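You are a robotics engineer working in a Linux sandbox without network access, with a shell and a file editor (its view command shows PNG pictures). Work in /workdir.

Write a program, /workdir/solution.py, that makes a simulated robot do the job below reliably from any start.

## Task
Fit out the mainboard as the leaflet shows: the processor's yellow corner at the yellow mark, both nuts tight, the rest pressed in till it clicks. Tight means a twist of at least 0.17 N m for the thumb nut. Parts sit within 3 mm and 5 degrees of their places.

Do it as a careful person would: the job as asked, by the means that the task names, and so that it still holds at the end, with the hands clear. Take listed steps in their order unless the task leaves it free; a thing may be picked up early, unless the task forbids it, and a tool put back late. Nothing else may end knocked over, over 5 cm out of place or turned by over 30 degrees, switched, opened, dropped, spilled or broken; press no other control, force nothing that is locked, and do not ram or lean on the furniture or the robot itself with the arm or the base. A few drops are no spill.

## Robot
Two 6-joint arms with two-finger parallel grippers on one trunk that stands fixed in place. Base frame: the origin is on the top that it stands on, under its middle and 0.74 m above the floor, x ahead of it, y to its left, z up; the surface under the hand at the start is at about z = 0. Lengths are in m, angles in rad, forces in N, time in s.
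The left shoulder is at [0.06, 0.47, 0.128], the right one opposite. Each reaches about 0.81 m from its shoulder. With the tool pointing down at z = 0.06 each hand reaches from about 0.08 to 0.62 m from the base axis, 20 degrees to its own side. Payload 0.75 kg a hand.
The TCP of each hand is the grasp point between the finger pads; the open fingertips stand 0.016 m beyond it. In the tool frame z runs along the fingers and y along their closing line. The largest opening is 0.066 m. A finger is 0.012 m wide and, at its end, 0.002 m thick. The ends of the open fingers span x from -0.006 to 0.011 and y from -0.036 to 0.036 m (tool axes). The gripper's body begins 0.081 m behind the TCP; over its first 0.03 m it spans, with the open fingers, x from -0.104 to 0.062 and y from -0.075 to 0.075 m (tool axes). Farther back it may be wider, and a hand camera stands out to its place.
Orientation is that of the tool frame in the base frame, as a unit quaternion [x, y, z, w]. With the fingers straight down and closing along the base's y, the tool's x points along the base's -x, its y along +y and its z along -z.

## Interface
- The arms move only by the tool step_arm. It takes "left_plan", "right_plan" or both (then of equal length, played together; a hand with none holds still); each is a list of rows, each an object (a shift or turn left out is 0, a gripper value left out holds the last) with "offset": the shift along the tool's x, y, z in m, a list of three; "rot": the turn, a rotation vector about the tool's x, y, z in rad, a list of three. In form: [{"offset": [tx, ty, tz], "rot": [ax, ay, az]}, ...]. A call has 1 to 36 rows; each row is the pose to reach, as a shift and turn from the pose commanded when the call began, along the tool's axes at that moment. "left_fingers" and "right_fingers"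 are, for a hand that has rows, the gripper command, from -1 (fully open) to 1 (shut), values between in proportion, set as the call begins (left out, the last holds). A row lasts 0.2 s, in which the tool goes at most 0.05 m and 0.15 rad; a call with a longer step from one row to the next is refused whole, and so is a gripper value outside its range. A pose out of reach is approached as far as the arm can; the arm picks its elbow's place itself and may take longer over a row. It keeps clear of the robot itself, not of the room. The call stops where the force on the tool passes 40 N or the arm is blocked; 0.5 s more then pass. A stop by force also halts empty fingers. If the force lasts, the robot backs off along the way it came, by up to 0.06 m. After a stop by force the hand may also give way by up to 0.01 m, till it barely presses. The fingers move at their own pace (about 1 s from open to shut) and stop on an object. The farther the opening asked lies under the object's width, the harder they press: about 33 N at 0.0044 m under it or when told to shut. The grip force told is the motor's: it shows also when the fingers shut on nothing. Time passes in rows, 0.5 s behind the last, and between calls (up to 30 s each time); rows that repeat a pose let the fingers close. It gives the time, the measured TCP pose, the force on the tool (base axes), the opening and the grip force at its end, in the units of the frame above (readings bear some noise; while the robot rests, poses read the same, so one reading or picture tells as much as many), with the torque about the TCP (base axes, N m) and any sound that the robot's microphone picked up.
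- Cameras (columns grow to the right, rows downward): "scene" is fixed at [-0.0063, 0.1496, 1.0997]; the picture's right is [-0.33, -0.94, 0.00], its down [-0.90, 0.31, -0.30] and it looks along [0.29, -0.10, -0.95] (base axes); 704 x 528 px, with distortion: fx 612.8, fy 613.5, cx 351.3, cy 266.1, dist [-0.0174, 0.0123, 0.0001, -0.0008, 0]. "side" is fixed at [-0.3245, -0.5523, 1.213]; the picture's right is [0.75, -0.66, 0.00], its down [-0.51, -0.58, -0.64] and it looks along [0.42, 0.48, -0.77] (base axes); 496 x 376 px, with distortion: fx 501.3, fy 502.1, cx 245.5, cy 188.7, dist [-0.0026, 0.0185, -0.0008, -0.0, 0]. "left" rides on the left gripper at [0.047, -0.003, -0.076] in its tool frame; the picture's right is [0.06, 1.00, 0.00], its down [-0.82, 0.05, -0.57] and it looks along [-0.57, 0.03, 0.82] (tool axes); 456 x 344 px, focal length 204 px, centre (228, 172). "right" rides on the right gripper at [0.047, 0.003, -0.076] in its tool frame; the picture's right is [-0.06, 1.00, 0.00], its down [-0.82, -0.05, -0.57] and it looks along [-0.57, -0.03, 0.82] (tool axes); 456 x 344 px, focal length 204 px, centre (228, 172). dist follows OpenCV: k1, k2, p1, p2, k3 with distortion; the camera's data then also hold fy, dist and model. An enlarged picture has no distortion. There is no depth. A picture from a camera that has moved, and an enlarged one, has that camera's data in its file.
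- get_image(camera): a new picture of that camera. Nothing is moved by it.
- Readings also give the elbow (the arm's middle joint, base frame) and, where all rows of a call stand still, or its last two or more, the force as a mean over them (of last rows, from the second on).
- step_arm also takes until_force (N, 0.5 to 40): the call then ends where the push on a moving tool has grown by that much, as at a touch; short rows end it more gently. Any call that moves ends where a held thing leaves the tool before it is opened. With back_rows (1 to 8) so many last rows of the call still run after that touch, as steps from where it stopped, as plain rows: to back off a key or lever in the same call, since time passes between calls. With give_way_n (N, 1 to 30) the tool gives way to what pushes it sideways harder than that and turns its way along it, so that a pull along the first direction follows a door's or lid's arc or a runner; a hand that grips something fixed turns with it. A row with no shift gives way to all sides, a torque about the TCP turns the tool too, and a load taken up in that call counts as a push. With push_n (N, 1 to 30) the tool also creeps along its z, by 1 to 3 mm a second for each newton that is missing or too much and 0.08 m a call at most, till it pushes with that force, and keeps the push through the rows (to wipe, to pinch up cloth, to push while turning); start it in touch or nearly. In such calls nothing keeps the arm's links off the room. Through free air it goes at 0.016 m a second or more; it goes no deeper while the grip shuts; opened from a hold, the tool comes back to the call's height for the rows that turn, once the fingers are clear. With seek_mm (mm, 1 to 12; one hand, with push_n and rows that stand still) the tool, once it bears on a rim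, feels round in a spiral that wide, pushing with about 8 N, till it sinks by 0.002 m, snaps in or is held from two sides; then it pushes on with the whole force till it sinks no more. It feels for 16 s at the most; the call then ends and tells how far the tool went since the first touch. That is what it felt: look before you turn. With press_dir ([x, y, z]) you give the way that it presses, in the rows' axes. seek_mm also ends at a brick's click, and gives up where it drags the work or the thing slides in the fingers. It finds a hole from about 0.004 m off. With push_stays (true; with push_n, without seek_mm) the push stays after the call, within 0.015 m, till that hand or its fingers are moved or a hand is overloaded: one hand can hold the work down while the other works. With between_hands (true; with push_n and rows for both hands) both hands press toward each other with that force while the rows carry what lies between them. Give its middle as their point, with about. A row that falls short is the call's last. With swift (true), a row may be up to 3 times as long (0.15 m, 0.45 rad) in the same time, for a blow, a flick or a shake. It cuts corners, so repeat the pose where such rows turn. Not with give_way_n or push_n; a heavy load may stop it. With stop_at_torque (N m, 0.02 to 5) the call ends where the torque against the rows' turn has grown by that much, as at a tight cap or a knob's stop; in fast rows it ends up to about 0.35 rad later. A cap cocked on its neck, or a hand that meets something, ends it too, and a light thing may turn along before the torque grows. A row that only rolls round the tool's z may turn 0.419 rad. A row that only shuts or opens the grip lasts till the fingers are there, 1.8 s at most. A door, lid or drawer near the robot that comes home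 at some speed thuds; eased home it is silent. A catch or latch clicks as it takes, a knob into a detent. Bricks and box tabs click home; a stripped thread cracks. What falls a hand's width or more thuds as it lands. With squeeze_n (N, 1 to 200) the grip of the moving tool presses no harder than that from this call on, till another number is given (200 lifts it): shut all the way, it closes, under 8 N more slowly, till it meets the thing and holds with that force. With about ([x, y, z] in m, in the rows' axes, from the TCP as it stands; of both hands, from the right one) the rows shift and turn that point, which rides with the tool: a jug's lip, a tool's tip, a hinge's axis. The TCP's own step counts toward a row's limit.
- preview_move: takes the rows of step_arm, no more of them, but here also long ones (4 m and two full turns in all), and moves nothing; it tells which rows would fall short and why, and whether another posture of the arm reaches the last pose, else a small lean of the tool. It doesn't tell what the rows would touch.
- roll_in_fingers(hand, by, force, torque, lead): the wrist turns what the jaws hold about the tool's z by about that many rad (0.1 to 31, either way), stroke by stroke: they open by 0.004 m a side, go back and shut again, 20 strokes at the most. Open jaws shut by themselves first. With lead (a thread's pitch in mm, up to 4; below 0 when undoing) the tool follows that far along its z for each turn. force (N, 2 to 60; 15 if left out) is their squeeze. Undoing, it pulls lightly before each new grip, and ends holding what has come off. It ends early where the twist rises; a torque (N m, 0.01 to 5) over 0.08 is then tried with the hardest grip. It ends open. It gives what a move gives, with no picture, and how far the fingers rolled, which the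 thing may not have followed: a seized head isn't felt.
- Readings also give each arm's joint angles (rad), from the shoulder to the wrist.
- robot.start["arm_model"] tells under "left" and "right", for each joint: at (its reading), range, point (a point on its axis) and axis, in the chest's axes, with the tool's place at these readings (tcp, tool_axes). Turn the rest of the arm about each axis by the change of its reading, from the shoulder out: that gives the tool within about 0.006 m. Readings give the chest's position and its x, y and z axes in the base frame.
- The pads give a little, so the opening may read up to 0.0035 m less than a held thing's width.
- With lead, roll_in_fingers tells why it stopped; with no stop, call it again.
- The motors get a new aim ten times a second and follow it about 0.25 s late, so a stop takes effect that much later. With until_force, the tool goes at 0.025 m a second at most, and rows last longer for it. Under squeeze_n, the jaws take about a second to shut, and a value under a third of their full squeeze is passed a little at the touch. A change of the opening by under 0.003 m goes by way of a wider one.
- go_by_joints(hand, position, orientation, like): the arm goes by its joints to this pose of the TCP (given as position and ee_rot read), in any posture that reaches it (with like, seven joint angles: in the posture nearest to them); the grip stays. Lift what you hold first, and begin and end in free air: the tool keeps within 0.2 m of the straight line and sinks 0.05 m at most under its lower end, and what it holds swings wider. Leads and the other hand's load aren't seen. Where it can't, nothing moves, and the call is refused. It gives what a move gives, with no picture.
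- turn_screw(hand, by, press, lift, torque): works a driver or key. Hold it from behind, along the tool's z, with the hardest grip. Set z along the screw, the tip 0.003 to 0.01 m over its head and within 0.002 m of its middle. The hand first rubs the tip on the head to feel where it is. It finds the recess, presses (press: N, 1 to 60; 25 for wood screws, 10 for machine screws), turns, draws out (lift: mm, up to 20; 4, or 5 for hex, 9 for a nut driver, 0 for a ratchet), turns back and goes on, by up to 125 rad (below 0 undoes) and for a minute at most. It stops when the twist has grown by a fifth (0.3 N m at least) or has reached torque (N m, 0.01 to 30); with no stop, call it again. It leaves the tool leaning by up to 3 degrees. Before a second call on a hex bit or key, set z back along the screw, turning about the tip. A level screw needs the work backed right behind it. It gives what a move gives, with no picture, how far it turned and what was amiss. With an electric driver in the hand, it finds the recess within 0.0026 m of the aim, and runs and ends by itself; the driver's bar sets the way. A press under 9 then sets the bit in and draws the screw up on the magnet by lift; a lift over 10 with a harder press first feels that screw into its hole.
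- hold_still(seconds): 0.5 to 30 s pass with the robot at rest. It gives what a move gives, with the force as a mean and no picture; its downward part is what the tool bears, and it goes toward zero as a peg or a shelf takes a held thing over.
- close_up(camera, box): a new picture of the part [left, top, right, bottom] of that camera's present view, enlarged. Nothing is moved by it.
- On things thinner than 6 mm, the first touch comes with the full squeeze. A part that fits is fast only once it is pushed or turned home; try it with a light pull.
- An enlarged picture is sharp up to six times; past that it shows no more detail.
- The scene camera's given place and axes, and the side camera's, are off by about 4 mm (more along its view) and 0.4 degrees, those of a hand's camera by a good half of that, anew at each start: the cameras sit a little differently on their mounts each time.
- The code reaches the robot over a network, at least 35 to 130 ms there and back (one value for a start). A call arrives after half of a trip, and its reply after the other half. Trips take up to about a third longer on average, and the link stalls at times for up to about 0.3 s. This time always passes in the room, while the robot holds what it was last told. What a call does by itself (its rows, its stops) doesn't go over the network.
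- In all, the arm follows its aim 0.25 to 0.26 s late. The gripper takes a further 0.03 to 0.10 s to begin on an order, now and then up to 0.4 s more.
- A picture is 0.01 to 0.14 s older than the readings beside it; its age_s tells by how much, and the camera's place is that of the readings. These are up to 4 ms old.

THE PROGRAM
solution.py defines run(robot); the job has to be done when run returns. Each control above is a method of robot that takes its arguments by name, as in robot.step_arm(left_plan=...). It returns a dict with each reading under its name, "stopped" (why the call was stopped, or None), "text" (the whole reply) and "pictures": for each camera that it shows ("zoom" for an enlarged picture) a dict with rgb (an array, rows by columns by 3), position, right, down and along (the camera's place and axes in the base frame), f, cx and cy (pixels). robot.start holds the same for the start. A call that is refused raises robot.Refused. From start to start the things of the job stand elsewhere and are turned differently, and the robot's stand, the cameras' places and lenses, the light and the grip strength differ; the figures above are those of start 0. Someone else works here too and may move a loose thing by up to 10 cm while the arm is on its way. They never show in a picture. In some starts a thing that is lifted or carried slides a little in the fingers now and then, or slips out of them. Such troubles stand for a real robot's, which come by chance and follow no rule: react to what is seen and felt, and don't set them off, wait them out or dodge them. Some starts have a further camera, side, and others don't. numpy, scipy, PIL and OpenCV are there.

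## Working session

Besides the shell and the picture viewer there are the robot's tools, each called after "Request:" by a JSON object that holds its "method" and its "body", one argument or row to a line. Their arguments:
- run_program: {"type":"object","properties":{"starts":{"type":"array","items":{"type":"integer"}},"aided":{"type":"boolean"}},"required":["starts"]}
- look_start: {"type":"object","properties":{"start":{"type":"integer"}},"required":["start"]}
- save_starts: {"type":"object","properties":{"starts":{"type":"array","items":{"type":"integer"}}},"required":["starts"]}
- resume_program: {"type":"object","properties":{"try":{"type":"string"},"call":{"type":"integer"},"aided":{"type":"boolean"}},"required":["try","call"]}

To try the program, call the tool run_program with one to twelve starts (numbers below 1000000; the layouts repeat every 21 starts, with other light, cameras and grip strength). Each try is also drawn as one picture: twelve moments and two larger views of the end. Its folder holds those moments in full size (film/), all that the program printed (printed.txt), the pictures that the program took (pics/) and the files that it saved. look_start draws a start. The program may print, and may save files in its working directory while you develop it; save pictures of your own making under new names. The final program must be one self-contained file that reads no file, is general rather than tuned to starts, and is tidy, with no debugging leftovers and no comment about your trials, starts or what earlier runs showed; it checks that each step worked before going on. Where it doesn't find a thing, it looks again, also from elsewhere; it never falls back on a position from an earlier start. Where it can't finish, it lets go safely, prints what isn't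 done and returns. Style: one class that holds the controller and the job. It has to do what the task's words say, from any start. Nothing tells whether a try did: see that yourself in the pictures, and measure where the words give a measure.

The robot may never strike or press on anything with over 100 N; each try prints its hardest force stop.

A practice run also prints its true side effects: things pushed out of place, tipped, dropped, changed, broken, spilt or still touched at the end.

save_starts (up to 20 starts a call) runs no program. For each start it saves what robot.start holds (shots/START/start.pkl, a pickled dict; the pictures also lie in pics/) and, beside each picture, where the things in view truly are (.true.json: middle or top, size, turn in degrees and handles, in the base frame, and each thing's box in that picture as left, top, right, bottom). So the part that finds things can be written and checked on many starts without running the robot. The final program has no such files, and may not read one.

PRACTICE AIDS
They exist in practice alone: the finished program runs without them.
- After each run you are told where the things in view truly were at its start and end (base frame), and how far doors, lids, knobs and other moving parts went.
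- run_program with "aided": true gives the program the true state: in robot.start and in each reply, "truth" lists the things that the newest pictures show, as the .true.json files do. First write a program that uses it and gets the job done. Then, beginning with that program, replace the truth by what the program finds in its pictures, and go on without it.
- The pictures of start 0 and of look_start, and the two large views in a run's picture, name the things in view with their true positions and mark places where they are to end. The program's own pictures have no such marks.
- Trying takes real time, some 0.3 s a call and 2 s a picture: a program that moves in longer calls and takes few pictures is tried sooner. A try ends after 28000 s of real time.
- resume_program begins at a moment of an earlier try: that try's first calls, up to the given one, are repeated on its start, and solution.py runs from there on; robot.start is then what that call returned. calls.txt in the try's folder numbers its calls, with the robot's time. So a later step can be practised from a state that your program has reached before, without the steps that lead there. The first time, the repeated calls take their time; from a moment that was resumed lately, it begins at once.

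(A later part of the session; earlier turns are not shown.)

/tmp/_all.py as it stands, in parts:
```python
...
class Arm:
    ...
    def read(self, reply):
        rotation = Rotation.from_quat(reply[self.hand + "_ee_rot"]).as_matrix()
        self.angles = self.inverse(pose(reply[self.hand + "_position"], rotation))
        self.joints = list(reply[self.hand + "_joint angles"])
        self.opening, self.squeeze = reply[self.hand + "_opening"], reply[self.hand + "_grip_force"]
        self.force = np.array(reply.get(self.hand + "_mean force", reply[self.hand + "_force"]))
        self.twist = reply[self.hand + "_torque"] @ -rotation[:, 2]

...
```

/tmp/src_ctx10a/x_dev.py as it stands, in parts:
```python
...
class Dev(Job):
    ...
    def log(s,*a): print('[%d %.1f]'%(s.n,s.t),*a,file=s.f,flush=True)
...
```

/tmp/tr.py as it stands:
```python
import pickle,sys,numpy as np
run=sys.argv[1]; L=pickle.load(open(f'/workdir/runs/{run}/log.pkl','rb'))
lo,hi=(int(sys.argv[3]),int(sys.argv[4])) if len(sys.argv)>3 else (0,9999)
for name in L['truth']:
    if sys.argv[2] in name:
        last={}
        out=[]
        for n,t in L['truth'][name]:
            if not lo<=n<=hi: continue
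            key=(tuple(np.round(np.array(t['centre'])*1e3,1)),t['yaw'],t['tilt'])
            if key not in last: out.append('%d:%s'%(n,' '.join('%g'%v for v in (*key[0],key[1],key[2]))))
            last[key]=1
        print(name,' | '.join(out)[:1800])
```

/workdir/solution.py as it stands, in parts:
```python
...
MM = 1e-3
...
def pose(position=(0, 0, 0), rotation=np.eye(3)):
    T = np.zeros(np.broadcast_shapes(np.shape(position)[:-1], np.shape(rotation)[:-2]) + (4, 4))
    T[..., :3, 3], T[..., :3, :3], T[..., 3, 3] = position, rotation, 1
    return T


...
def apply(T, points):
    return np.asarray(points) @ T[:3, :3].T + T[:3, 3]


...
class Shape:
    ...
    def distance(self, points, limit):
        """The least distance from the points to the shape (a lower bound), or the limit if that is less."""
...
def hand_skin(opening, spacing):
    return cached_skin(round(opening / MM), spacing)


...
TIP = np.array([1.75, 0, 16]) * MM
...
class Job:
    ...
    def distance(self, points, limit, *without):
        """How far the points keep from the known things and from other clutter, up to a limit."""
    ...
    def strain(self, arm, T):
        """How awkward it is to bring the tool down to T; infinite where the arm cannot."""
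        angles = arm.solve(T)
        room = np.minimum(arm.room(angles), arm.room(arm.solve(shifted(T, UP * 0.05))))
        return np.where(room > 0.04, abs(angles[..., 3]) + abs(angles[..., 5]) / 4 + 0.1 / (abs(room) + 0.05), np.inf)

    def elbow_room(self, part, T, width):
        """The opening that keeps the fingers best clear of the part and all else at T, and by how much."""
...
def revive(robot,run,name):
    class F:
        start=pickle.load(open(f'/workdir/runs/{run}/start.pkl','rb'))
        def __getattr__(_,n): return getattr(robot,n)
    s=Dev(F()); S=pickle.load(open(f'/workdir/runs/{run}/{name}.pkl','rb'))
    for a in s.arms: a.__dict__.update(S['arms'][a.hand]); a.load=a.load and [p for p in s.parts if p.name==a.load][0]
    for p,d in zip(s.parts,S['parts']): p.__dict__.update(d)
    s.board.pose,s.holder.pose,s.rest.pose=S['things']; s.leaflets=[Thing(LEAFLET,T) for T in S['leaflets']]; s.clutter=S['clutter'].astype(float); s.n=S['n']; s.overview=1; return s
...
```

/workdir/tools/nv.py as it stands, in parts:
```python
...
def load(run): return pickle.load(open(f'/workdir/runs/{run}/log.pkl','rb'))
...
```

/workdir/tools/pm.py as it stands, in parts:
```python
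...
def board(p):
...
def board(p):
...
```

```bash
cd /workdir && grep -h "TAKE left heat" runs/03[78]_start*/log.txt | cut -c1-130; cat > /tmp/o1.py <<'EOF'
import sys; sys.path.insert(0,'/workdir')
import solution as S
from solution import *
import os; os.chdir('/tmp')
class R: pass
run=sys.argv[1]
s=revive(R(),run,'heat_sink0')
p=s.parts[10]; arm=s.left
rows=[]
for g in p.grasps:
  for k,seat in enumerate(p.seats):
    G=s.board.pose@seat
    tipb=apply(seat@g.tool,TIP)*1e3; zb=(seat@g.tool)[:3,2]; xb=(seat@g.tool)[:3,0]
    o,c=s.elbow_room(p,G@g.tool,g.width)
    c0=s.distance(apply(G@g.tool,hand_skin(g.width,3)),8*MM,p)
    st=float(s.strain(arm,G@g.tool)); st0=float(s.strain(arm,p.pose@g.tool))
    if c>-1.5*MM and k==0: rows.append((c/MM,c0/MM,o/MM,tipb,zb,xb,g.cost,st))
for r in sorted(rows,key=lambda r:-r[0]): print('%.1f %.1f %.0f'%r[:3],r[3],r[4],r[5],'%.1f %.1f'%r[6:])
EOF
OMP_NUM_THREADS=1 python3 /tmp/o1.py 038_start0 | head -50
```

```text
[712 1119.5] TAKE left heat sink tip [ 9.   0.  11.5] z [ 0.  0. -1.] cost 1.0 open 44 clear 8.0 low 11.3
[665 1070.2] TAKE left heat sink tip [-9.   0.  11.5] z [ 0.  0. -1.] cost 1.0 open 44 clear 8.0 low 11.3
[844 1340.7] TAKE left heat sink tip [-9.   0.  11.5] z [ 0.  0. -1.] cost 0.7 open 44 clear 8.0 low 11.3
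[787 1388.0] TAKE left heat sink tip [-9.   0.  11.5] z [ 0.1   0.   -0.99] cost 1.3 open 44 clear 8.0 low 10.8
3.5 6.6 36 [ 37.  -76.   31.7] [ 0.    0.67 -0.74] [0.   0.74 0.67] 2.8 1.3
2.5 4.8 33 [ 37.  -76.   31.7] [ 0.    0.59 -0.81] [0.   0.81 0.59] 2.4 1.2
2.5 5.0 33 [ 37.  -76.   31.7] [ 0.    0.67 -0.74] [ 0.   -0.74 -0.67] 2.8 1.6
2.1 0.0 44 [ 28.  -69.   31.7] [ 0.  0. -1.] [1. 0. 0.] 0.5 1.1
1.7 -0.4 44 [ 28.  -69.   31.7] [ 0.1   0.   -0.99] [-0.99  0.   -0.1 ] 0.8 0.4
0.8 2.6 33 [ 37.  -76.   31.7] [ 0.    0.59 -0.81] [ 0.   -0.81 -0.59] 2.4 1.5
0.7 2.3 33 [ 37.  -76.   31.7] [ 0.    0.5  -0.87] [0.   0.87 0.5 ] 2.1 1.1
0.6 2.5 33 [ 37.  -69.   31.7] [ 0.    0.67 -0.74] [0.   0.74 0.67] 2.4 1.3
0.6 -0.4 44 [ 28.  -69.   31.7] [ 0.1   0.   -0.99] [0.99 0.   0.1 ] 0.8 1.1
0.6 -0.4 44 [ 28.  -69.   31.7] [ 0.21  0.   -0.98] [-0.98  0.   -0.21] 1.1 0.5
0.4 -0.2 44 [ 28.  -69.   31.7] [ 0.  0. -1.] [-1.  0.  0.] 0.5 0.3
0.1 -0.5 44 [ 28.  -69.   31.7] [ 0.21  0.   -0.98] [0.98 0.   0.21] 1.1 1.1
-0.0 -0.0 44 [ 37.  -76.   31.7] [ 0.   -0.21 -0.98] [ 0.   -0.98  0.21] 1.0 0.6
-0.0 -0.5 36 [ 37.  -62.   31.7] [ 0.    0.67 -0.74] [0.   0.74 0.67] 2.8 1.3
-0.0 1.1 44 [ 37.  -69.   31.7] [ 0.    0.67 -0.74] [ 0.   -0.74 -0.67] 2.4 1.6
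-0.0 -2.7 33 [ 37.  -76.   31.7] [ 0.   -0.59 -0.81] [ 0.   -0.81  0.59] 2.4 0.9
-0.1 -0.2 44 [ 37.  -69.   31.7] [ 0.   -0.21 -0.98] [ 0.   -0.98  0.21] 0.7 0.6
-0.1 -0.5 36 [ 37.  -69.   31.7] [ 0.   -0.59 -0.81] [ 0.    0.81 -0.59] 2.1 1.3
-0.1 -0.6 36 [ 37.  -76.   31.7] [ 0.   -0.59 -0.81] [ 0.    0.81 -0.59] 2.4 1.3
-0.1 -0.2 44 [ 37.  -76.   31.7] [ 0.    0.31 -0.95] [0.   0.95 0.31] 1.4 0.9
-0.1 -0.6 44 [ 37.  -76.   31.7] [ 0.   -0.1  -0.99] [ 0.    0.99 -0.1 ] 0.7 0.8
-0.1 -0.6 44 [ 37.  -76.   31.7] [ 0.    0.1  -0.99] [ 0.   -0.99 -0.1 ] 0.7 0.6
-0.1 -0.2 40 [ 37.  -62.   31.7] [ 0.   -0.5  -0.87] [ 0.    0.87 -0.5 ] 2.1 1.2
-0.1 -0.2 44 [ 37.  -62.   31.7] [ 0.    0.5  -0.87] [ 0.   -0.87 -0.5 ] 2.1 1.3
-0.1 -0.2 44 [ 37.  -69.   31.7] [ 0.   -0.31 -0.95] [ 0.   -0.95  0.31] 1.0 0.7
-0.1 -0.3 44 [ 37.  -69.   31.7] [ 0.   -0.21 -0.98] [ 0.    0.98 -0.21] 0.7 0.9
-0.2 0.0 44 [ 37.  -62.   31.7] [ 0.  0. -1.] [ 0. -1.  0.] 0.3 0.5
-0.2 -0.4 44 [ 37.  -62.   31.7] [ 0.   -0.59 -0.81] [ 0.   -0.81  0.59] 2.4 0.8
-0.2 0.4 44 [ 37.  -69.   31.7] [ 0.   -0.1  -0.99] [ 0.    0.99 -0.1 ] 0.3 0.8
-0.2 -0.2 44 [ 37.  -76.   31.7] [ 0.    0.41 -0.91] [ 0.   -0.91 -0.41] 1.7 1.1
-0.2 -0.2 44 [ 37.  -69.   31.7] [ 0.    0.1  -0.99] [0.   0.99 0.1 ] 0.3 0.7
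-0.2 0.0 44 [ 37.  -69.   31.7] [ 0.    0.31 -0.95] [0.   0.95 0.31] 1.0 0.9
-0.2 -0.5 44 [ 37.  -62.   31.7] [ 0.  0. -1.] [0. 1. 0.] 0.3 0.7
-0.2 -0.2 44 [ 37.  -62.   31.7] [ 0.    0.1  -0.99] [ 0.   -0.99 -0.1 ] 0.7 0.6
-0.3 -0.2 44 [ 37.  -69.   31.7] [ 0.    0.31 -0.95] [ 0.   -0.95 -0.31] 1.0 0.9
-0.3 0.2 44 [ 37.  -76.   31.7] [ 0.   -0.21 -0.98] [ 0.    0.98 -0.21] 1.0 0.9
-0.3 0.2 44 [ 37.  -76.   31.7] [ 0.    0.21 -0.98] [ 0.   -0.98 -0.21] 1.0 0.7
-0.3 -0.4 40 [ 37.  -69.   31.7] [ 0.   -0.5  -0.87] [ 0.    0.87 -0.5 ] 1.7 1.2
-0.3 -0.2 44 [ 37.  -69.   31.7] [ 0.   -0.31 -0.95] [ 0.    0.95 -0.31] 1.0 1.0
-0.3 -0.3 44 [ 28.  -69.   31.7] [-0.1   0.   -0.99] [ 0.99  0.   -0.1 ] 0.8 1.1
-0.3 -1.0 44 [ 37.  -69.   31.7] [ 0.   -0.59 -0.81] [ 0.   -0.81  0.59] 2.1 0.8
-0.3 -0.3 44 [ 37.  -69.   31.7] [ 0.    0.21 -0.98] [ 0.   -0.98 -0.21] 0.7 0.7
-0.4 -0.6 40 [ 37.  -69.   31.7] [ 0.   -0.41 -0.91] [ 0.   -0.91  0.41] 1.4 0.7
-0.4 -0.2 44 [ 37.  -62.   31.7] [ 0.   -0.31 -0.95] [ 0.   -0.95  0.31] 1.4 0.7
-0.4 -0.2 44 [ 37.  -62.   31.7] [ 0.    0.31 -0.95] [0.   0.95 0.31] 1.4 0.9
-0.4 -0.4 44 [ 37.  -69.   31.7] [ 0.  0. -1.] [0. 1. 0.] 0.0 0.7
-0.4 0.9 44 [ 37.  -76.   31.7] [ 0.    0.5  -0.87] [ 0.   -0.87 -0.5 ] 2.1 1.3
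-0.4 -0.1 40 [ 37.  -69.   31.7] [ 0.   -0.5  -0.87] [ 0.   -0.87  0.5 ] 1.7 0.8
-0.4 -0.4 40 [ 37.  -76.   31.7] [ 0.   -0.5  -0.87] [ 0.   -0.87  0.5 ] 2.1 0.8
-0.4 -0.6 40 [ 37.  -76.   31.7] [ 0.   -0.41 -0.91] [ 0.   -0.91  0.41] 1.7 0.7
```

```bash
cd /workdir && sed -n 1,204p src/a_geometry.py | grep -n -A22 "def distance"; grep -n -A16 "def skin" src/a_geometry.py
```

```text
166:    def distance(self, points, limit):
167-        """The least distance from the points to the shape (a lower bound), or the limit if that is less."""
168-        points = points[np.all((points > self.low - limit) & (points < self.high + limit), 1)]
169-        if len(points):
170-            boxed = norm(np.maximum(np.maximum(self.bounds[:, 0] - points[:, None],
171-                                               points[:, None] - self.bounds[:, 1]), 0))
172-            for k in np.flatnonzero(boxed.min(0) < limit):
173-                near = boxed[:, k] < limit
174-                planes = self.planes[self.first[k]:self.last[k]]
175-                beyond = (points[near] @ planes[:, :3].T - planes[:, 3]).max(1)
176-                limit = np.where(beyond > 0, np.maximum(beyond, boxed[near, k]), beyond).min(initial=limit)
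177-        return limit
178-
179-    def resting(self, down):
180-        """The pose in which it rests over the origin with this direction of its own pointing down."""
181-        R = swing(down, -UP)
182-        return pose(-R @ self.middle * (1, 1, 0) - UP * (self.corners @ R[2]).min(), R)
183-
184-    def skin(self, spacing):
185-        """Points on the sides of the solids, at most `spacing` mm apart."""
186-        points = []
187-        for low, high, _, _ in self.solids:
188-            for share in np.linspace(0, 1, 2 + int(norm(high - low).max() / spacing)):
184:    def skin(self, spacing):
185-        """Points on the sides of the solids, at most `spacing` mm apart."""
186-        points = []
187-        for low, high, _, _ in self.solids:
188-            for share in np.linspace(0, 1, 2 + int(norm(high - low).max() / spacing)):
189-                ring = low + (high - low) * share
190-                for a, b in zip(ring, np.roll(ring, -1, 0)):
191-                    points += list(np.linspace(a, b, 1 + int(norm(b - a) / spacing), endpoint=False))
192-        return np.array(points) * MM
193-
194-
195-def cast(things, origin, rays):
196-    """Distance, colour, normal and number of what each ray meets first among (shape, pose) pairs."""
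197-    far, colour = np.full(len(rays), np.inf), np.full(len(rays), TABLE)
198-    normal, number = np.zeros((len(rays), 3)), np.full(len(rays), -1)
199-    for k, (shape, T) in enumerate(things):
200-        t, which = shape.cast(apply(inv(T), origin), rays @ T[:3, :3])
```

```bash
cd /workdir && for r in 10 9 0 8; do echo "-- $r"; awk '/===== processor 0/,/===== cooler/' runs/038_start$r/log.txt | grep -vE "board score|held|fit " | cut -c1-130 | head -30; done; for r in 10 9; do python3 /tmp/tr.py 038_start$r "processor" | cut -c1-1200; done
```

```text
-- 10
[28 78.2] ===== processor 0
[49 123.2] errors left [ 13.62   2.08  -0.2    6.06  -2.69   5.5  -28.01 -18.79  55.78  -0.97  -3.55  -0.17   3.78  -0.56   1.6 ]
[51 128.9]   merits [0.59 0.54 0.38 0.33 0.37 0.32 0.38 0.33] [-1.28 -0.56  0.05 -0.    0.    0.22]
[51 128.9] TAKE left processor tip [0.  0.  2.8] z [ 0.  0. -1.] cost 0.5 open 46 clear 8.0 low 16.8
[56 136.4] at grasp [-0.01  0.36 -0.51 -0.03 -0.24 -0.06] [ 0.7 -0.2  2.3]
[57 138.4] gripped 0.0299 25.1 width 0.03
[61 143.4]   firm 0.50 loose 0.50 wild 0.51 [ 0.07  0.18  0.31  0.29  0.2  -0.38]
[67 148.2]   firm 0.47 loose 0.50 wild 0.49 [-0.02  0.05 -0.08  0.2   0.13 -0.38]
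[69 151.2] touch [-0.26  0.13  0.49 -0.02  0.01  0.13] [ 0.6 -0.6  5.9]
[75 156.8] SEATED processor 0.55 [-0.1  -0.27  1.01  1.05  1.69 -0.5 ]
[75 156.8] TROUBLE it does not sit in its place
[77 160.3] ===== processor 1
[79 163.7]   merits [0.78 0.64 0.47 0.33 0.5  0.29 0.52 0.33] [-0.51 -0.21 -0.01  0.   -0.01 -0.19]
[82 165.3] SEATED processor 0.71 [ 0.11 -0.36  1.03 -1.2  -0.33 -0.29]
[82 165.3] ===== cooler 0
-- 9
[33 82.1] ===== processor 0
[54 129.7] errors left [  8.32 -13.49  -0.43 -12.69  -0.8    1.89  31.01  14.55 -10.25  -0.04  -0.64  -1.5    0.27  -2.91  -0.06]
[56 137.6]   merits [0.2  0.17 0.11 0.07 0.1  0.06 0.1  0.07] [-1.48 -1.58  0.04 -0.   -0.   -0.27]
[58 143.2]   merits [0.66 0.64 0.48 0.43 0.48 0.44 0.48 0.44] [-1.31 -2.39  0.04  0.01 -0.01 -0.01]
[58 143.2] TAKE left processor tip [0.  0.  2.8] z [ 0.  0. -1.] cost 0.5 open 46 clear 8.0 low 16.8
[63 152.0] at grasp [-0.46 -0.33 -0.18 -0.01 -0.04  0.14] [ 0.5 -0.1  3.4]
[64 154.1] gripped 0.0299 33.4 width 0.03
[72 170.9]   merits [0.82 0.77 0.55 0.51 0.59 0.54 0.56 0.51] [-0.97  2.04 -0.01 -0.02  0.   -0.31]
[72 170.9] TAKE left processor tip [0.  0.  2.8] z [ 0.  0. -1.] cost 0.6 open 46 clear 8.0 low 4.3
[79 180.1] at grasp [-0.37  0.51 -0.36  0.18  0.18 -0.02] [0.7 0.3 1.1]
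[80 182.1] gripped 0.0299 33.1 width 0.03
[84 188.2]   firm 0.54 loose 0.54 wild 0.54 [-0.29 -0.81  0.06  0.23  0.15 -0.26]
[90 193.4]   firm 0.44 loose 0.55 wild 0.53 [ 0.43  0.11 -0.55 -0.78  3.35 -0.36]
[92 196.8] touch [ 0.91  0.22  2.35  0.08 -0.08  0.27] [-1.6  1.7 13.3]
[95 200.5] touch [ 1.17 -0.09  2.04 -0.01 -0.15 -0.06] [-2.   1.9 12.3]
[98 204.1] touch [ 0.79  0.17  1.95 -0.09 -0.06  0.19] [-0.2  1.5 14.3]
[104 210.1] SEATED processor 0.74 [ 1.69  0.27  1.78  0.63 -3.23  0.17]
[104 210.1] TROUBLE it does not sit in its place
[106 213.9] ===== processor 1
[108 217.6]   merits [0.58 0.55 0.31 0.3  0.31 0.21 0.32 0.24] [ 0.38 -1.78  0.02 -0.02 -0.   -0.15]
[108 217.6] TAKE left processor tip [0.  0.  2.8] z [ 0.  0. -1.] cost 1.2 open 46 clear 2.5 low 25.8
[113 225.3] at grasp [-0.03 -0.34  0.47 -0.08  0.13 -0.3 ] [ 0.9 -0.7  1.9]
[114 227.3] gripped 0.0299 33.0 width 0.03
[118 230.8]   firm 0.54 loose 0.56 wild 0.57 [ 1.16 -0.69  1.36  0.56 -0.04 -0.59]
[124 235.9]   firm 0.46 loose 0.53 wild 0.50 [ 1.24  0.6  -2.7  -0.28 -0.88 -0.31]
[129 242.0] touch [ 2.13  0.54  3.6  -0.   -0.11  0.  ] [-2.5  1.5 13.6]
[132 245.7] touch [ 1.88  0.31  2.76  0.11 -0.46  0.24] [0.  1.  8.7]
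[135 249.3] touch [-0.1  -0.13  2.11  0.09 -0.04 -0.01] [ 0.3 -0.5 11.8]
[141 255.6] SEATED processor 0.65 [ 0.1  -0.35  0.18  0.78  0.63  0.03]
[141 255.6] ===== cooler 0
-- 0
[33 73.3] ===== processor 0
[55 124.3] errors left [  9.65   0.79   0.45 -15.07  -2.37   4.02  44.76  30.48  63.66  -0.76  -0.67  -0.21  -1.7    1.74   1.22]
[57 129.0]   merits [0.26 0.22 0.13 0.1  0.14 0.1  0.13 0.09] [-0.58 -0.26  0.03 -0.   -0.01  0.37]
[57 129.0] TAKE left processor tip [0.  0.  2.8] z [ 0.  0. -1.] cost 0.5 open 46 clear 8.0 low 16.8
[64 139.6] at grasp [-0.16 -0.28  0.04 -0.08  0.12 -0.05] [ 0.5 -0.8  2.1]
[65 141.6] gripped 0.0298 32.7 width 0.03
[69 146.4]   firm 0.52 loose 0.52 wild 0.51 [ 0.58 -0.59  0.83 -0.19  0.13 -0.01]
[75 151.4]   firm 0.44 loose 0.44 wild 0.44 [ 0.13 -0.01 -0.2  -0.41  0.08  0.03]
[81 158.4] touch [ 0.92  0.6   1.77  0.15 -0.02  0.14] [0.9 0.5 3.5]
[83 160.8] touch [ 0.77  1.08  2.21  0.46 -0.35 -0.11] [ 0.3 -2.1  2.9]
[86 164.2] touch [ 0.31  0.91  1.75  0.48 -0.18  0.46] [-0.4 -0.8  3.4]
[89 167.8] touch [ 0.14 -0.3   1.54  0.14 -0.19  0.13] [-0.2  0.1  2.3]
[95 173.4] SEATED processor 0.54 [-0.03  0.27 -0.28  1.17  0.8   0.11]
[95 173.4] ===== cooler 0
-- 8
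[32 79.8] ===== processor 0
[52 123.0] errors left [ -6.23  -7.59   1.71  19.92  -3.58  14.5  -24.9   -9.41   0.17  -0.87  -3.02  -0.78   7.6    1.77   0.54]
[54 127.1]   merits [0.38 0.33 0.21 0.18 0.22 0.19 0.21 0.18] [-2.33 -1.31  0.04 -0.   -0.01 -0.12]
[54 127.1] TAKE left processor tip [0.  0.  2.8] z [ 0.  0. -1.] cost 0.3 open 46 clear 8.0 low 16.8
[59 136.7] at grasp [-0.44  0.72 -0.11  0.15  0.23 -0.13] [ 0.7 -0.6  2.9]
[60 138.8] gripped 0.0299 26.5 width 0.03
[64 144.3]   firm 0.52 loose 0.51 wild 0.53 [ 0.35  0.49  0.16  0.36  0.14 -0.2 ]
[70 149.7]   firm 0.44 loose 0.46 wild 0.49 [ 0.13 -0.22 -0.29  0.07  0.04  0.24]
[75 155.9] touch [ 1.22  1.14  3.    0.22 -0.22  0.06] [ 0.8 -0.6  2.5]
[78 159.4] touch [ 1.65  1.3   4.19  0.4  -0.36  0.06] [ 2.  -1.6  1.3]
[81 162.9] touch [-0.03 -0.18  3.29  0.29 -0.13 -0.03] [ 1.1 -1.2  1.7]
[87 168.8] SEATED processor 0.65 [ 0.28  0.18 -0.25  1.28  1.08 -0.01]
[87 168.8] ===== cooler 0
processor 1:332 373 17 -94 0 | 58:332 373 68 -94 0 | 59:320 197 60 -79 1 | 62:315 203 31 -79 0 | 63:316 203 32 -79 0 | 64:317 201 32 -79 0 | 65:317 200 33 -79 0 | 66:318 200 33 -79 0 | 69:318 200 26 -79 0 | 173:318 200 26 -78 0
processor cooler 1:92 298 21 177 0 | 92:91 300 69 177 0 | 93:316 202 90 -79 1 | 96:318 199 75 -78 0 | 98:317 199 74 -79 0 | 102:318 199 74 -79 0 | 103:318 200 73 -79 0 | 104:318 200 73 -79 1 | 106:318 201 72 -79 1 | 107:317 201 67 -79 1 | 108:318 200 62 -78 1 | 109:318 200 57 -78 1 | 110:318 200 52 -78 1 | 111:318 200 51 -79 1 | 112:318 200 50 -79 1 | 113:318 200 50 -78 1 | 114:318 200 51 -78 1 | 116:318 200 50 -78 0 | 156:317 201 50 -78 0 | 202:317 201 50 -78 1 | 233:317 201 50 -79 0 | 306:317 200 50 -77 0
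processor rest 1:332 373 7 -94 0
processor 1:219 428 17 -83 0 | 64:218 427 17 -83 0 | 65:216 428 67 -83 0 | 66:383 174 27 -135 1 | 67:388 172 4 -135 0 | 68:387 173 4 -135 0 | 69:387 173 3 -135 0 | 80:387 174 3 -135 0 | 81:385 175 49 -135 0 | 82:200 235 66 -76 2 | 85:197 240 29 -77 1 | 86:197 239 31 -77 1 | 87:197 238 31 -77 1 | 88:198 238 32 -77 1 | 91:199 237 32 -77 3 | 92:199 237 27 -77 4 | 93:198 239 31 -77 4 | 94:198 238 31 -77 4 | 96:198 237 31 -77 4 | 97:199 237 33 -77 4 | 99:199 237 28 -77 4 | 114:198 238 27 -77 2 | 115:196 241 76 -77 2 | 116:198 240 59 -76 2 | 119:199 239 36 -76 2 | 120:198 238 36 -77 3 | 121:198 239 34 -77 2 | 122:197 240 35 -77 2 | 125:198 240 32 -76 1 | 126:199 239 32 -77 1 | 129:200 236 28 -77 2 | 130:200 236 31 -77 2 | 131:200 236 33 -77 2 | 132:199 236 28 -77 3 | 133:199 237 31 -77 3 | 134:199 238 32 -77 3 | 135:198 238 27 -77 3 | 137:198 238 26 -77 0
processor cooler 1:490 523 21 -59 0 | 150:489 523 21 -59 0 | 151:486 523 67 -59 1 | 152:199 238 106 -77 1 | 155:198 239 75 -77 0 | 159:198 238 74 -77 0 | 160:198 239 66 -77 0 | 161:198 239 59 -77 0 | 162:197 239 52 -77 0 | 163:197 239 50 -77 0 | 166:197 238 50 -77 0 | 254:197 238 50 -76 0 | 371:198 238 50 -76 0
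processor rest 1:219 428 7 -83 0 | 64:218 428 7 -83 0
```

```bash
cd /workdir && awk '/===== first nut 0/,/===== second/' runs/038_start8/log.txt | grep -E "spun|stroke|SEATED|lower|TROU" | cut -c1-110 | head -60; python3 - <<'EOF'
import pickle,numpy as np
for r in (8,):
    L=pickle.load(open(f'/workdir/runs/038_start{r}/log.pkl','rb'))
    T=L['truth']['thumb nut']
    print(T[0])
EOF
```

```text
[158 264.4]   lower [ 0.43 -0.66  3.7  -0.31 -0.18  0.11] [-1.4  1.7 13.8]
[165 272.1] SEATED first nut 0.70 [ 0.16 -0.12  3.37  0.41  1.39 -2.77]
[169 281.9]   spun 5.5 [-0.75 -4.73 20.15] [ 0.9 -1.   6.9]
[174 292.7]   spun 5.5 [ 1.92  0.36 19.16] [-2.3  1.4  5.1]
[179 303.5]   spun 5.5 [ 2.55  0.07 18.86] [ 2.  -1.2  6.6]
[185 315.1]   spun 5.5 [ 3.7   3.27 18.36] [0.8 0.4 6. ]
[190 325.9]   spun 5.5 [ 1.5   0.38 18.05] [0.4 1.1 8.1]
[197 338.6]   spun 5.5 [-4.45 -6.4  17.86] [ 0.5 -2.4 10.6]
[203 350.6]   spun 5.5 [-4.28 -4.98 17.66] [-1.3 -0.8  9. ]
[210 363.4]   spun 5.5 [-1.17 -2.53 17.36] [-3.9  1.2  5.4]
[214 373.1]   spun 5.5 [-0.74 -2.54 16.77] [-1.3 -1.1  6.9]
[221 385.9]   spun 5.5 [-5.68 -9.8  16.99] [-2.5 -1.2  8.4]
[225 395.9]   spun 5.5 [-5.21 -9.19 16.39] [-4.6  1.5  5.2]
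[231 406.3]   spun 2.7 [-4.71 -3.39 16.29] [ 0.9 -3.5 11.5]
[242 420.2]   stroke [22.7 22.7 22.7 22.7] 0.05 26
[250 430.4]   stroke [21.3 21.3 21.3 21.3] 0.09 26
[257 439.9]   stroke [22.4 22.4 22.4 22.4] 0.09 27
[263 447.2]   stroke [22.9 22.9 22.9 22.9] 0.08 26
[270 456.0]   stroke [22.7 22.4 22.4 22.2] 0.03 26
[276 463.1]   stroke [21.3 21.3 21.3 21.3] 0.08 26
[283 472.5]   stroke [22.2 22.2 22.2 22.2] 0.09 26
[289 480.6]   stroke [22.9 22.9 22.9 22.9] 0.09 26
[295 487.6]   stroke [22.7 22.7 22.4 22.4] 0.08 26
[302 496.2]   stroke [21.3 21.3 21.3 21.3] 0.07 26
[308 503.5]   stroke [22.4 22.4 22.4 22.4] 0.07 26
[316 513.4]   stroke [22.9 22.9 22.9 22.9] 0.12 26
[322 520.6]   stroke [22.2 21.6 21.3 21.3] 0.07 26
[329 529.0]   stroke [22. 22. 22. 22.] 0.21 26
[335 536.3]   stroke [22.9 22.9 22.  21.3] 0.29 26
[341 544.1]   stroke [22.7 22.9 22.9 21.6] 0.06 26
[348 555.8]   spun 5.5 [-0.85 -4.13 16.16] [-0.2 -1.   0.8]
[359 570.2]   stroke [22.  22.7 22.9 22. ] 0.06 26
[365 577.6]   stroke [21.8 22.2 23.1 22.7] 0.08 26
[373 587.0]   stroke [21.3 22.  22.9 23.1] 1.41 26
(1, {'name': 'thumb nut', 'centre': [0.468, 0.363, 0.008], 'size': [0.024, 0.024, 0.016], 'yaw': 131.0, 'tilt': 0, 'foot_top_z': [0.0, 0.016]})
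```

```bash
cd /workdir && cat > /tmp/nuts.py <<'EOF'
import pickle,numpy as np,sys,re
for run in sys.argv[1:]:
    L=pickle.load(open(f'/workdir/runs/{run}/log.pkl','rb'))
    T=L['truth']['thumb nut']
    lines=open(f'/workdir/runs/{run}/log.txt').read().splitlines()
    cur=None; out={}
    for l in lines:
        m=re.match(r'\[(\d+) ([\d.]+)\] (.*)',l)
        if not m: continue
        n=int(m[1])
        if '=====' in l: cur=m[3]
        if 'stroke' in l: out.setdefault(cur,[]).append((n,m[3]))
    for cur,ss in out.items():
        n0,n1=ss[0][0]-8,ss[-1][0]+6
        # nut that moves
        groups={}
        for n,t in T:
            if n0<=n<=n1 and t['centre'][2]>0.035: groups.setdefault((round(t['centre'][0]/0.03),round(t['centre'][1]/0.03)),[]).append((n,t['yaw']))
        g=max(groups.values(),key=lambda v:len({y for _,y in v}))
        ns=np.array([a for a,_ in g]); ys=np.degrees(np.unwrap(np.radians([b for _,b in g])))
        prev=ys[0]; s=''
        for n,txt in ss:
            y=ys[np.searchsorted(ns,n+1,'right')-1]; o=[float(x) for x in re.findall(r'[\d.]+',txt.split(']')[0])]
            s+=' %d%s(%s)'%(prev-y,'*' if np.ptp(o)>.5 else '',txt.split(']')[1].split()[0]); prev=y
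        print(run[4:],cur[6:12],ss[0][1].split()[-1]+'N',s[-150:])
EOF
python3 /tmp/nuts.py 038_start0 038_start10 038_start8 038_start9 037_start0 037_start4 037_start2 037_start27
```

```text
start0 first  25N  33(0.03) 31(0.02) 35(0.17) 34(0.14) 20*(0.23) 9*(0.09) 8*(0.20)
start0 second 25N  25(0.28) 1*(0.52) 0*(0.41) 1*(0.41)
start10 first  25N  29(0.16) 21*(0.19) 12*(0.70) 0*(0.52)
start10 second 25N  33(0.10) 29(0.07) 33(0.13) 32(0.26) 18*(0.38) 0*(0.40) 0*(0.43)
start8 first  26N .09) 34(0.08) 29(0.03) 37(0.08) 36(0.09) 34(0.09) 32(0.08) 32(0.07) 34(0.07) 34(0.12) 24*(0.07) 35(0.21) 7*(0.29) 5*(0.06) 4*(0.06) 5*(0.08) 10*(1.41)
start8 second 26N  30(0.51) 43*(0.27) 33(0.16) 21*(0.23) 27*(0.46) 0*(0.40)
start9 first  24N  30(0.13) 32(0.43) 4*(0.37) 0*(0.36) 1*(0.33)
start9 second 26N  34(0.08) 34(0.06) 32(0.29) 9*(0.33) 8*(0.15) 1*(0.17)
start0 first  17N  32(0.08) 34(0.26) 7*(0.32) 0*(0.41) 1*(0.20)
start0 second 22N  15(0.27) 0*(0.27) 0*(0.04) 0*(0.32)
start4 first  20N  34(0.08) 31(0.11) 35(0.08) 33(0.11) 21*(0.20) 6*(0.07) 6*(0.14)
start4 second 20N  18*(0.26) 0*(0.14) 3*(0.04)
start2 first  18N  26*(0.06) 35(0.05) 33(0.06) 20*(0.13) 25(0.26) 11*(0.37)
start2 second 19N  30(0.24) 3*(0.23) 2*(0.29) 3*(0.22)
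start27 first  23N  31(0.20) 20(0.12) 0*(0.14) 1*(0.11) 0*(0.07)
start27 second 19N  20*(0.21) 23*(0.58) 14*(0.82)
```

```bash
cd /workdir && sed -e "s/s+=' %d%s(%s)'.*; prev=y/s+=' | %d %s'%(prev-y,' '.join('%.1f'%(x-21) for x in o)); prev=y/" -e 's/s\[-150:\]/"|".join(s.split("|")[-5:])/' /tmp/nuts.py > /tmp/nuts2.py; python3 /tmp/nuts2.py 038_start0 038_start10 038_start8 038_start9 037_start0 037_start4 037_start2 037_start27
```

```text
start0 first  25N  35 1.4 1.4 1.4 1.4 | 34 1.8 1.8 1.8 1.8 | 20 1.6 0.6 0.6 0.4 | 9 1.4 1.6 1.8 1.2 | 8 0.6 0.8 1.8 1.8
start0 second 25N  | 25 0.6 0.4 0.2 0.4 | 1 1.6 2.0 1.4 0.6 | 0 1.6 2.0 1.6 0.6 | 1 1.6 2.0 1.6 0.6
start10 first  25N  | 29 0.4 0.4 0.4 0.4 | 21 1.4 1.4 1.6 2.0 | 12 1.3 0.4 0.8 1.4 | 0 2.0 1.4 0.4 1.3
start10 second 25N  33 1.4 1.4 1.4 1.4 | 32 2.0 2.0 2.0 2.0 | 18 1.4 0.4 0.4 0.8 | 0 1.8 2.0 0.9 0.6 | 0 1.8 2.0 0.9 0.8
start8 first  26N  7 1.9 1.9 1.0 0.3 | 5 1.7 1.9 1.9 0.6 | 4 1.0 1.7 1.9 1.0 | 5 0.8 1.2 2.1 1.7 | 10 0.3 1.0 1.9 2.1
start8 second 26N  43 1.2 1.2 1.2 0.6 | 33 1.7 1.7 1.7 1.7 | 21 1.9 1.9 1.9 1.2 | 27 0.6 0.6 0.6 1.2 | 0 1.9 1.7 0.3 1.2
start9 first  24N  30 1.0 0.5 0.5 0.5 | 32 1.0 1.0 1.0 1.3 | 4 1.9 1.6 0.5 1.0 | 0 1.9 1.9 0.7 1.0 | 1 1.9 1.9 1.0 1.0
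start9 second 26N  34 1.6 1.6 1.6 1.6 | 32 0.2 0.2 0.2 0.2 | 9 1.3 1.6 1.9 1.3 | 8 0.5 0.7 1.6 0.5 | 1 0.5 0.5 1.6 1.0
start0 first  17N  32 0.6 0.6 0.6 | 34 1.4 1.4 1.4 | 7 2.0 1.2 0.6 | 0 1.8 1.8 0.6 | 1 1.8 2.0 0.6
start0 second 22N  | 15 0.6 0.6 1.0 | 0 1.6 0.6 1.0 | 0 1.8 0.6 0.6 | 0 1.8 0.4 1.0
start4 first  20N  35 1.6 1.6 1.6 | 33 1.9 1.9 1.9 | 21 1.6 0.7 0.7 | 6 1.6 1.9 1.0 | 6 1.0 1.9 1.9
start4 second 20N  | 18 1.3 0.4 0.4 | 0 1.6 0.7 -0.9 | 3 1.6 0.7 -0.9
start2 first  18N  35 1.3 1.3 1.3 | 33 2.0 2.0 2.0 | 20 1.7 1.0 0.2 | 25 1.7 1.7 2.0 | 11 1.7 0.6 1.0
start2 second 19N  | 30 0.2 0.2 0.6 | 3 1.7 1.0 0.2 | 2 1.3 1.0 -0.1 | 3 1.3 0.2 -0.8
start27 first  23N  31 0.5 0.5 0.5 | 20 0.8 0.8 0.5 | 0 1.2 0.8 0.1 | 1 0.8 0.5 -0.3 | 0 1.2 0.5 -0.3
start27 second 19N  | 20 2.0 2.0 0.8 | 23 1.2 1.2 2.0 | 14 1.6 0.5 0.8
```

```bash
cd /workdir && awk '/===== network card 0/,/===== heat/' runs/038_start8/log.txt | grep -vE "board score|fit " | cut -c1-130 | head -60; python3 /tmp/tr.py 038_start8 "network card" 755 842 | cut -c1-1800
```

```text
[742 1170.1] ===== network card 0
[744 1174.7]   merits [0.82 0.75 0.55 0.49 0.28 0.22 0.12 0.08] [-1.1  -2.25  3.58 -1.47  0.89  0.24]
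[746 1183.2] TAKE right network card tip [-32.  -5.  25.] z [ 0. -1.  0.] cost 2.1 open 66 clear 8.0 low 3.0
[752 1196.3] at grasp [ 0.42  0.26  0.17 -0.04 -0.07 -0.11] [-0.9 -6.8 -0.2]
[753 1198.8] gripped 0.0488 25.8 width 0.05
[756 1206.7]   firm 0.81 loose 0.80 wild 0.80 [ 0.22  0.22 -0.35  0.37  0.02 -0.53]
[756 1206.7] take over [ 0.  0. 27.] [ 0.  0. -1.] (np.float64(0.016), np.float64(0.0038424936649528937))
[756 1206.7] TAKE left network card tip [ 0.  0. 27.] z [ 0.  0. -1.] cost 1.9 open 16 clear 3.8 low 133.6
[764 1223.4] at grasp [-0.36 -0.68  1.08 -0.17 -0.09 -0.09] [ 0.8 -0.4 -1.8]
[765 1224.8] gripped 0.0081 26.1 width 0.008
[772 1240.6]   firm 0.72 loose 0.74 wild 0.74 [ 1.24 -0.24 -1.39 -0.15  1.14 -0.24]
[775 1243.4]   firm 0.71 loose 0.71 wild 0.71 [-0.   -0.14 -0.14  0.06  0.01  0.02]
[779 1249.2] touch [ 0.6   0.71  5.95  0.01 -0.04  0.03] [-0.4  0.5  7.6]
[780 1251.4]   bear 5.0 [ 0.5   0.69  5.66  0.01 -0.04  0.1 ] [-3.3  3.4  8.7]
[781 1253.7]   bear 11.0 [ 0.64  0.77  5.46 -0.06 -0.13  0.03] [-1.4  1.8 19.6]
[782 1255.9]   bear 17.0 [0.57 0.55 5.45 0.07 0.05 0.19] [ 1.1  0.4 22.7]
[783 1257.1] RETRY
[787 1259.9]   firm 0.77 loose 0.77 wild 0.75 [-0.04 -0.07 -0.87 -0.01 -0.18  0.02]
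[792 1264.8]   firm 0.70 loose 0.71 wild 0.71 [-0.01 -0.08  0.34  0.11 -0.05  0.01]
[796 1270.7] touch [ 0.24  0.06  6.34  0.07 -0.13 -0.08] [ 1.7 -1.5  7.8]
[797 1272.9]   bear 5.0 [ 0.18 -0.02  6.34 -0.05  0.1   0.32] [-3.2  3.5  5.8]
[798 1275.2]   bear 11.0 [ 0.19  0.    6.23  0.14 -0.04  0.01] [ 3.1 -2.  13.2]
[799 1277.4]   bear 17.0 [ 0.08 -0.02  6.13  0.12  0.12  0.01] [-0.9  0.4 19.1]
[800 1278.7] RETRY
[804 1281.2]   firm 0.73 loose 0.73 wild 0.73 [-2.61  0.1   2.4  -0.01 -2.96  0.17]
[810 1287.3]   firm 0.64 loose 0.63 wild 0.63 [-0.04  0.33  0.05 -0.39 -0.01 -0.04]
[816 1295.4] touch [ 0.4   0.53  5.31 -0.07 -0.09 -0.03] [ 0.4 -0.3  5.8]
[817 1297.6]   bear 5.0 [ 0.81  0.34  4.81 -0.09  0.07 -0.03] [0.3 1.4 7.8]
[818 1299.9]   bear 11.0 [ 0.68 -0.06  4.71  0.02 -0.16 -0.02] [ 2.1 -2.3 11.7]
[819 1302.1]   bear 17.0 [-0.28 -0.18  3.31 -0.02  0.17 -0.02] [-0.8  2.4 17.3]
[826 1309.9] SEATED network card 0.63 [ 0.81  0.72  4.33  0.82 -1.    0.06]
[834 1324.5]   thumbs 8.5 [ 0.19 -1.27  4.74 -0.07  0.22  0.03] [-2.55  2.97  9.83]
[835 1326.7]   thumbs 17.0 [ 1.91 -1.63  4.15 -0.45 -0.09  0.27] [ 1.13  0.14 16.75]
[836 1329.0]   thumbs 25.5 [ 0.3  -1.76  2.08 -0.16  0.45  0.15] [ 1.08  0.41 23.26]
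[837 1331.2]   reply step_arm None | heard: snap
[837 1331.2]   thumbs 34.0 [-0.42 -1.43 -0.32 -0.05  0.33  0.28] [ 2.43 -2.6  28.1 ]
[842 1335.3] SEATED network card 0.43 [ 0.01 -0.18  0.02 -0.13  0.22  0.02]
[842 1335.3] ===== heat sink 0
network card 755:277 24 141 180 46 | 757:277 24 142 180 46 | 759:277 23 142 180 46 | 765:277 23 142 179 46 | 766:277 23 143 180 48 | 768:277 23 144 180 48 | 770:354 207 88 -103 2 | 773:354 210 57 -103 2 | 776:353 211 57 -103 2 | 778:354 210 58 -103 2 | 779:355 209 53 -103 2 | 780:355 209 53 -103 3 | 784:355 209 67 -103 3 | 785:354 210 81 -103 3 | 786:354 209 82 -103 3 | 788:356 208 59 -103 3 | 789:356 209 58 -103 3 | 790:355 209 57 -103 3 | 794:355 210 57 -103 3 | 795:355 209 58 -103 3 | 801:354 210 67 -103 2 | 802:354 210 82 -103 3 | 805:355 209 62 -103 0 | 806:354 209 61 -103 0 | 807:355 210 61 -103 0 | 811:354 211 59 -103 0 | 812:356 209 62 -103 0 | 813:355 211 61 -103 0 | 815:355 210 59 -103 0 | 816:355 209 55 -103 0 | 817:355 209 54 -103 1 | 818:355 210 54 -103 1 | 819:355 210 53 -103 1 | 835:356 210 53 -103 2 | 836:355 210 52 -103 0 | 837:354 211 49 -103 1 | 839:355 210 49 -103 0
```

```bash
cd /workdir && awk '/===== network card 4/,/END/' runs/038_start9/log.txt | grep -E "network|merits|TROU" | cut -c1-150 | sed -n 1,48p
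```

```text
[768 1326.7] ===== network card 4
[780 1333.8] identify False network card 0.05 (array([224., -10.,  38.]), array([ 0., -0.,  1.]))
[780 1333.8] identify False network card 0.05 (array([224., -10.,  38.]), array([ 0., -0.,  1.]))
[780 1333.8] identify True network card 0.16 (array([241.,  36.,  46.]), array([ 1. , -0.2, -0. ]))
[782 1371.2] fit 139 inspect network card score 0.39 count 107
[782 1371.2]   merits [0.28 0.26 0.13 0.01 0.28 0.22 0.06 0.01] [ -52.49  -17.66   -0.5    11.93  -31.11 -175.94]
[782 1371.2] TAKE left network card tip [ 0.  0. 27.] z [-0.41  0.   -0.91] cost 3.3 open 24 clear 8.0 low 26.1
[785 1381.0] fit 140 network card score 0.01 count 149
[785 1381.0] TROUBLE it is not where it was seen
[787 1388.0]   merits [0.52 0.46 0.35 0.3 ] [-1.56 -0.57  0.01 -0.    0.    0.18]
[813 1432.2]   merits [0.76 0.81] [-2.48  1.98 -5.38 -0.87 -0.2   1.09]
[872 1503.6] ===== network card 0
[874 1510.0] fit 172 inspect network card score 0.29 count 99
[874 1510.0]   merits [0.18 0.17 0.08 0.01 0.22 0.19 0.04 0.09] [  57.7    21.84    0.8     9.04  -20.16 -176.81]
[876 1513.7] fit 173 inspect network card score 0.13 count 107
[876 1513.7]   merits [ 0.01 -0.01  0.1   0.06  0.01 -0.01  0.03  0.03] [   0.35   -4.55   -1.63 -170.02  -49.35   -4.76]
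[888 1522.4] identify False network card 0.00 False
[888 1522.4] identify False network card 0.00 False
[888 1522.4] identify True network card 0.20 (array([240.,  37.,  46.]), array([ 1. , -0.2,  0. ]))
[890 1559.9] fit 174 inspect network card score 0.17 count 101
[890 1559.9]   merits [0.   0.07 0.03 0.01 0.01 0.03 0.12 0.09] [-54.29 -23.17  -0.17 -53.76 167.8  -29.13]
[892 1563.2] fit 175 inspect network card score 0.47 count 110
[892 1563.2]   merits [0.38 0.27 0.29 0.23 0.27 0.24 0.14 0.07] [  3.42 -13.53  -2.78  -3.98  -3.34   1.06]
[892 1563.2] TAKE left network card tip [12.  0. 27.] z [-0.59  0.   -0.81] cost 4.5 open 24 clear 6.6 low 47.0
[894 1569.4] fit 176 network card score 0.07 count 239
[894 1569.4] TROUBLE it is not where it was seen
[896 1572.7] ===== network card 1
[898 1578.3] fit 177 inspect network card score 0.60 count 113
[898 1578.3]   merits [0.47 0.36 0.01 0.12 0.41 0.17 0.03 0.07] [  2.64  -1.61  -2.95 -10.56  -2.79  -0.51]
[898 1578.3] TAKE left network card tip [12.  0. 27.] z [-0.59  0.   -0.81] cost 5.2 open 24 clear 8.0 low 41.5
[900 1585.0] fit 178 network card score 0.03 count 269
[900 1585.0] TROUBLE it is not where it was seen
[902 1588.3] ===== network card 2
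[904 1593.5] fit 179 inspect network card score 0.52 count 122
[904 1593.5]   merits [0.42 0.37 0.21 0.16 0.27 0.23 0.09 0.04] [  2.37 -11.46  -0.3   -2.1   -6.35   0.03]
[904 1593.5] TAKE left network card tip [-12.   0.  27.] z [-0.59  0.   -0.81] cost 6.0 open 13 clear 2.3 low 10.9
[906 1600.3] fit 180 network card score 0.02 count 160
[906 1600.3] TROUBLE it is not where it was seen
[908 1603.6] ===== network card 3
[910 1609.6] fit 181 inspect network card score 0.18 count 151
[910 1609.6]   merits [0.11 0.08 0.12 0.07 0.06 0.03 0.06 0.  ] [  0.85   1.31  -0.76 170.48  55.74  14.24]
[912 1613.4] fit 182 inspect network card score 0.15 count 125
[912 1613.4]   merits [ 0.06  0.03  0.03 -0.01  0.09  0.06  0.04 -0.01] [-49.18 -21.25  -6.94 -42.4   79.9  154.6 ]
[924 1621.1] identify False network card 0.00 False
[924 1621.1] identify False network card 0.00 False
[924 1621.1] identify True network card 0.15 (array([240.,  37.,  46.]), array([ 1. , -0.2, -0. ]))
[926 1658.2] fit 183 inspect network card score 0.24 count 88
[926 1658.2]   merits [0.1  0.05 0.04 0.08 0.11 0.1  0.03 0.12] [-55.93 -10.02   1.22 -50.77 163.54 -46.88]
```

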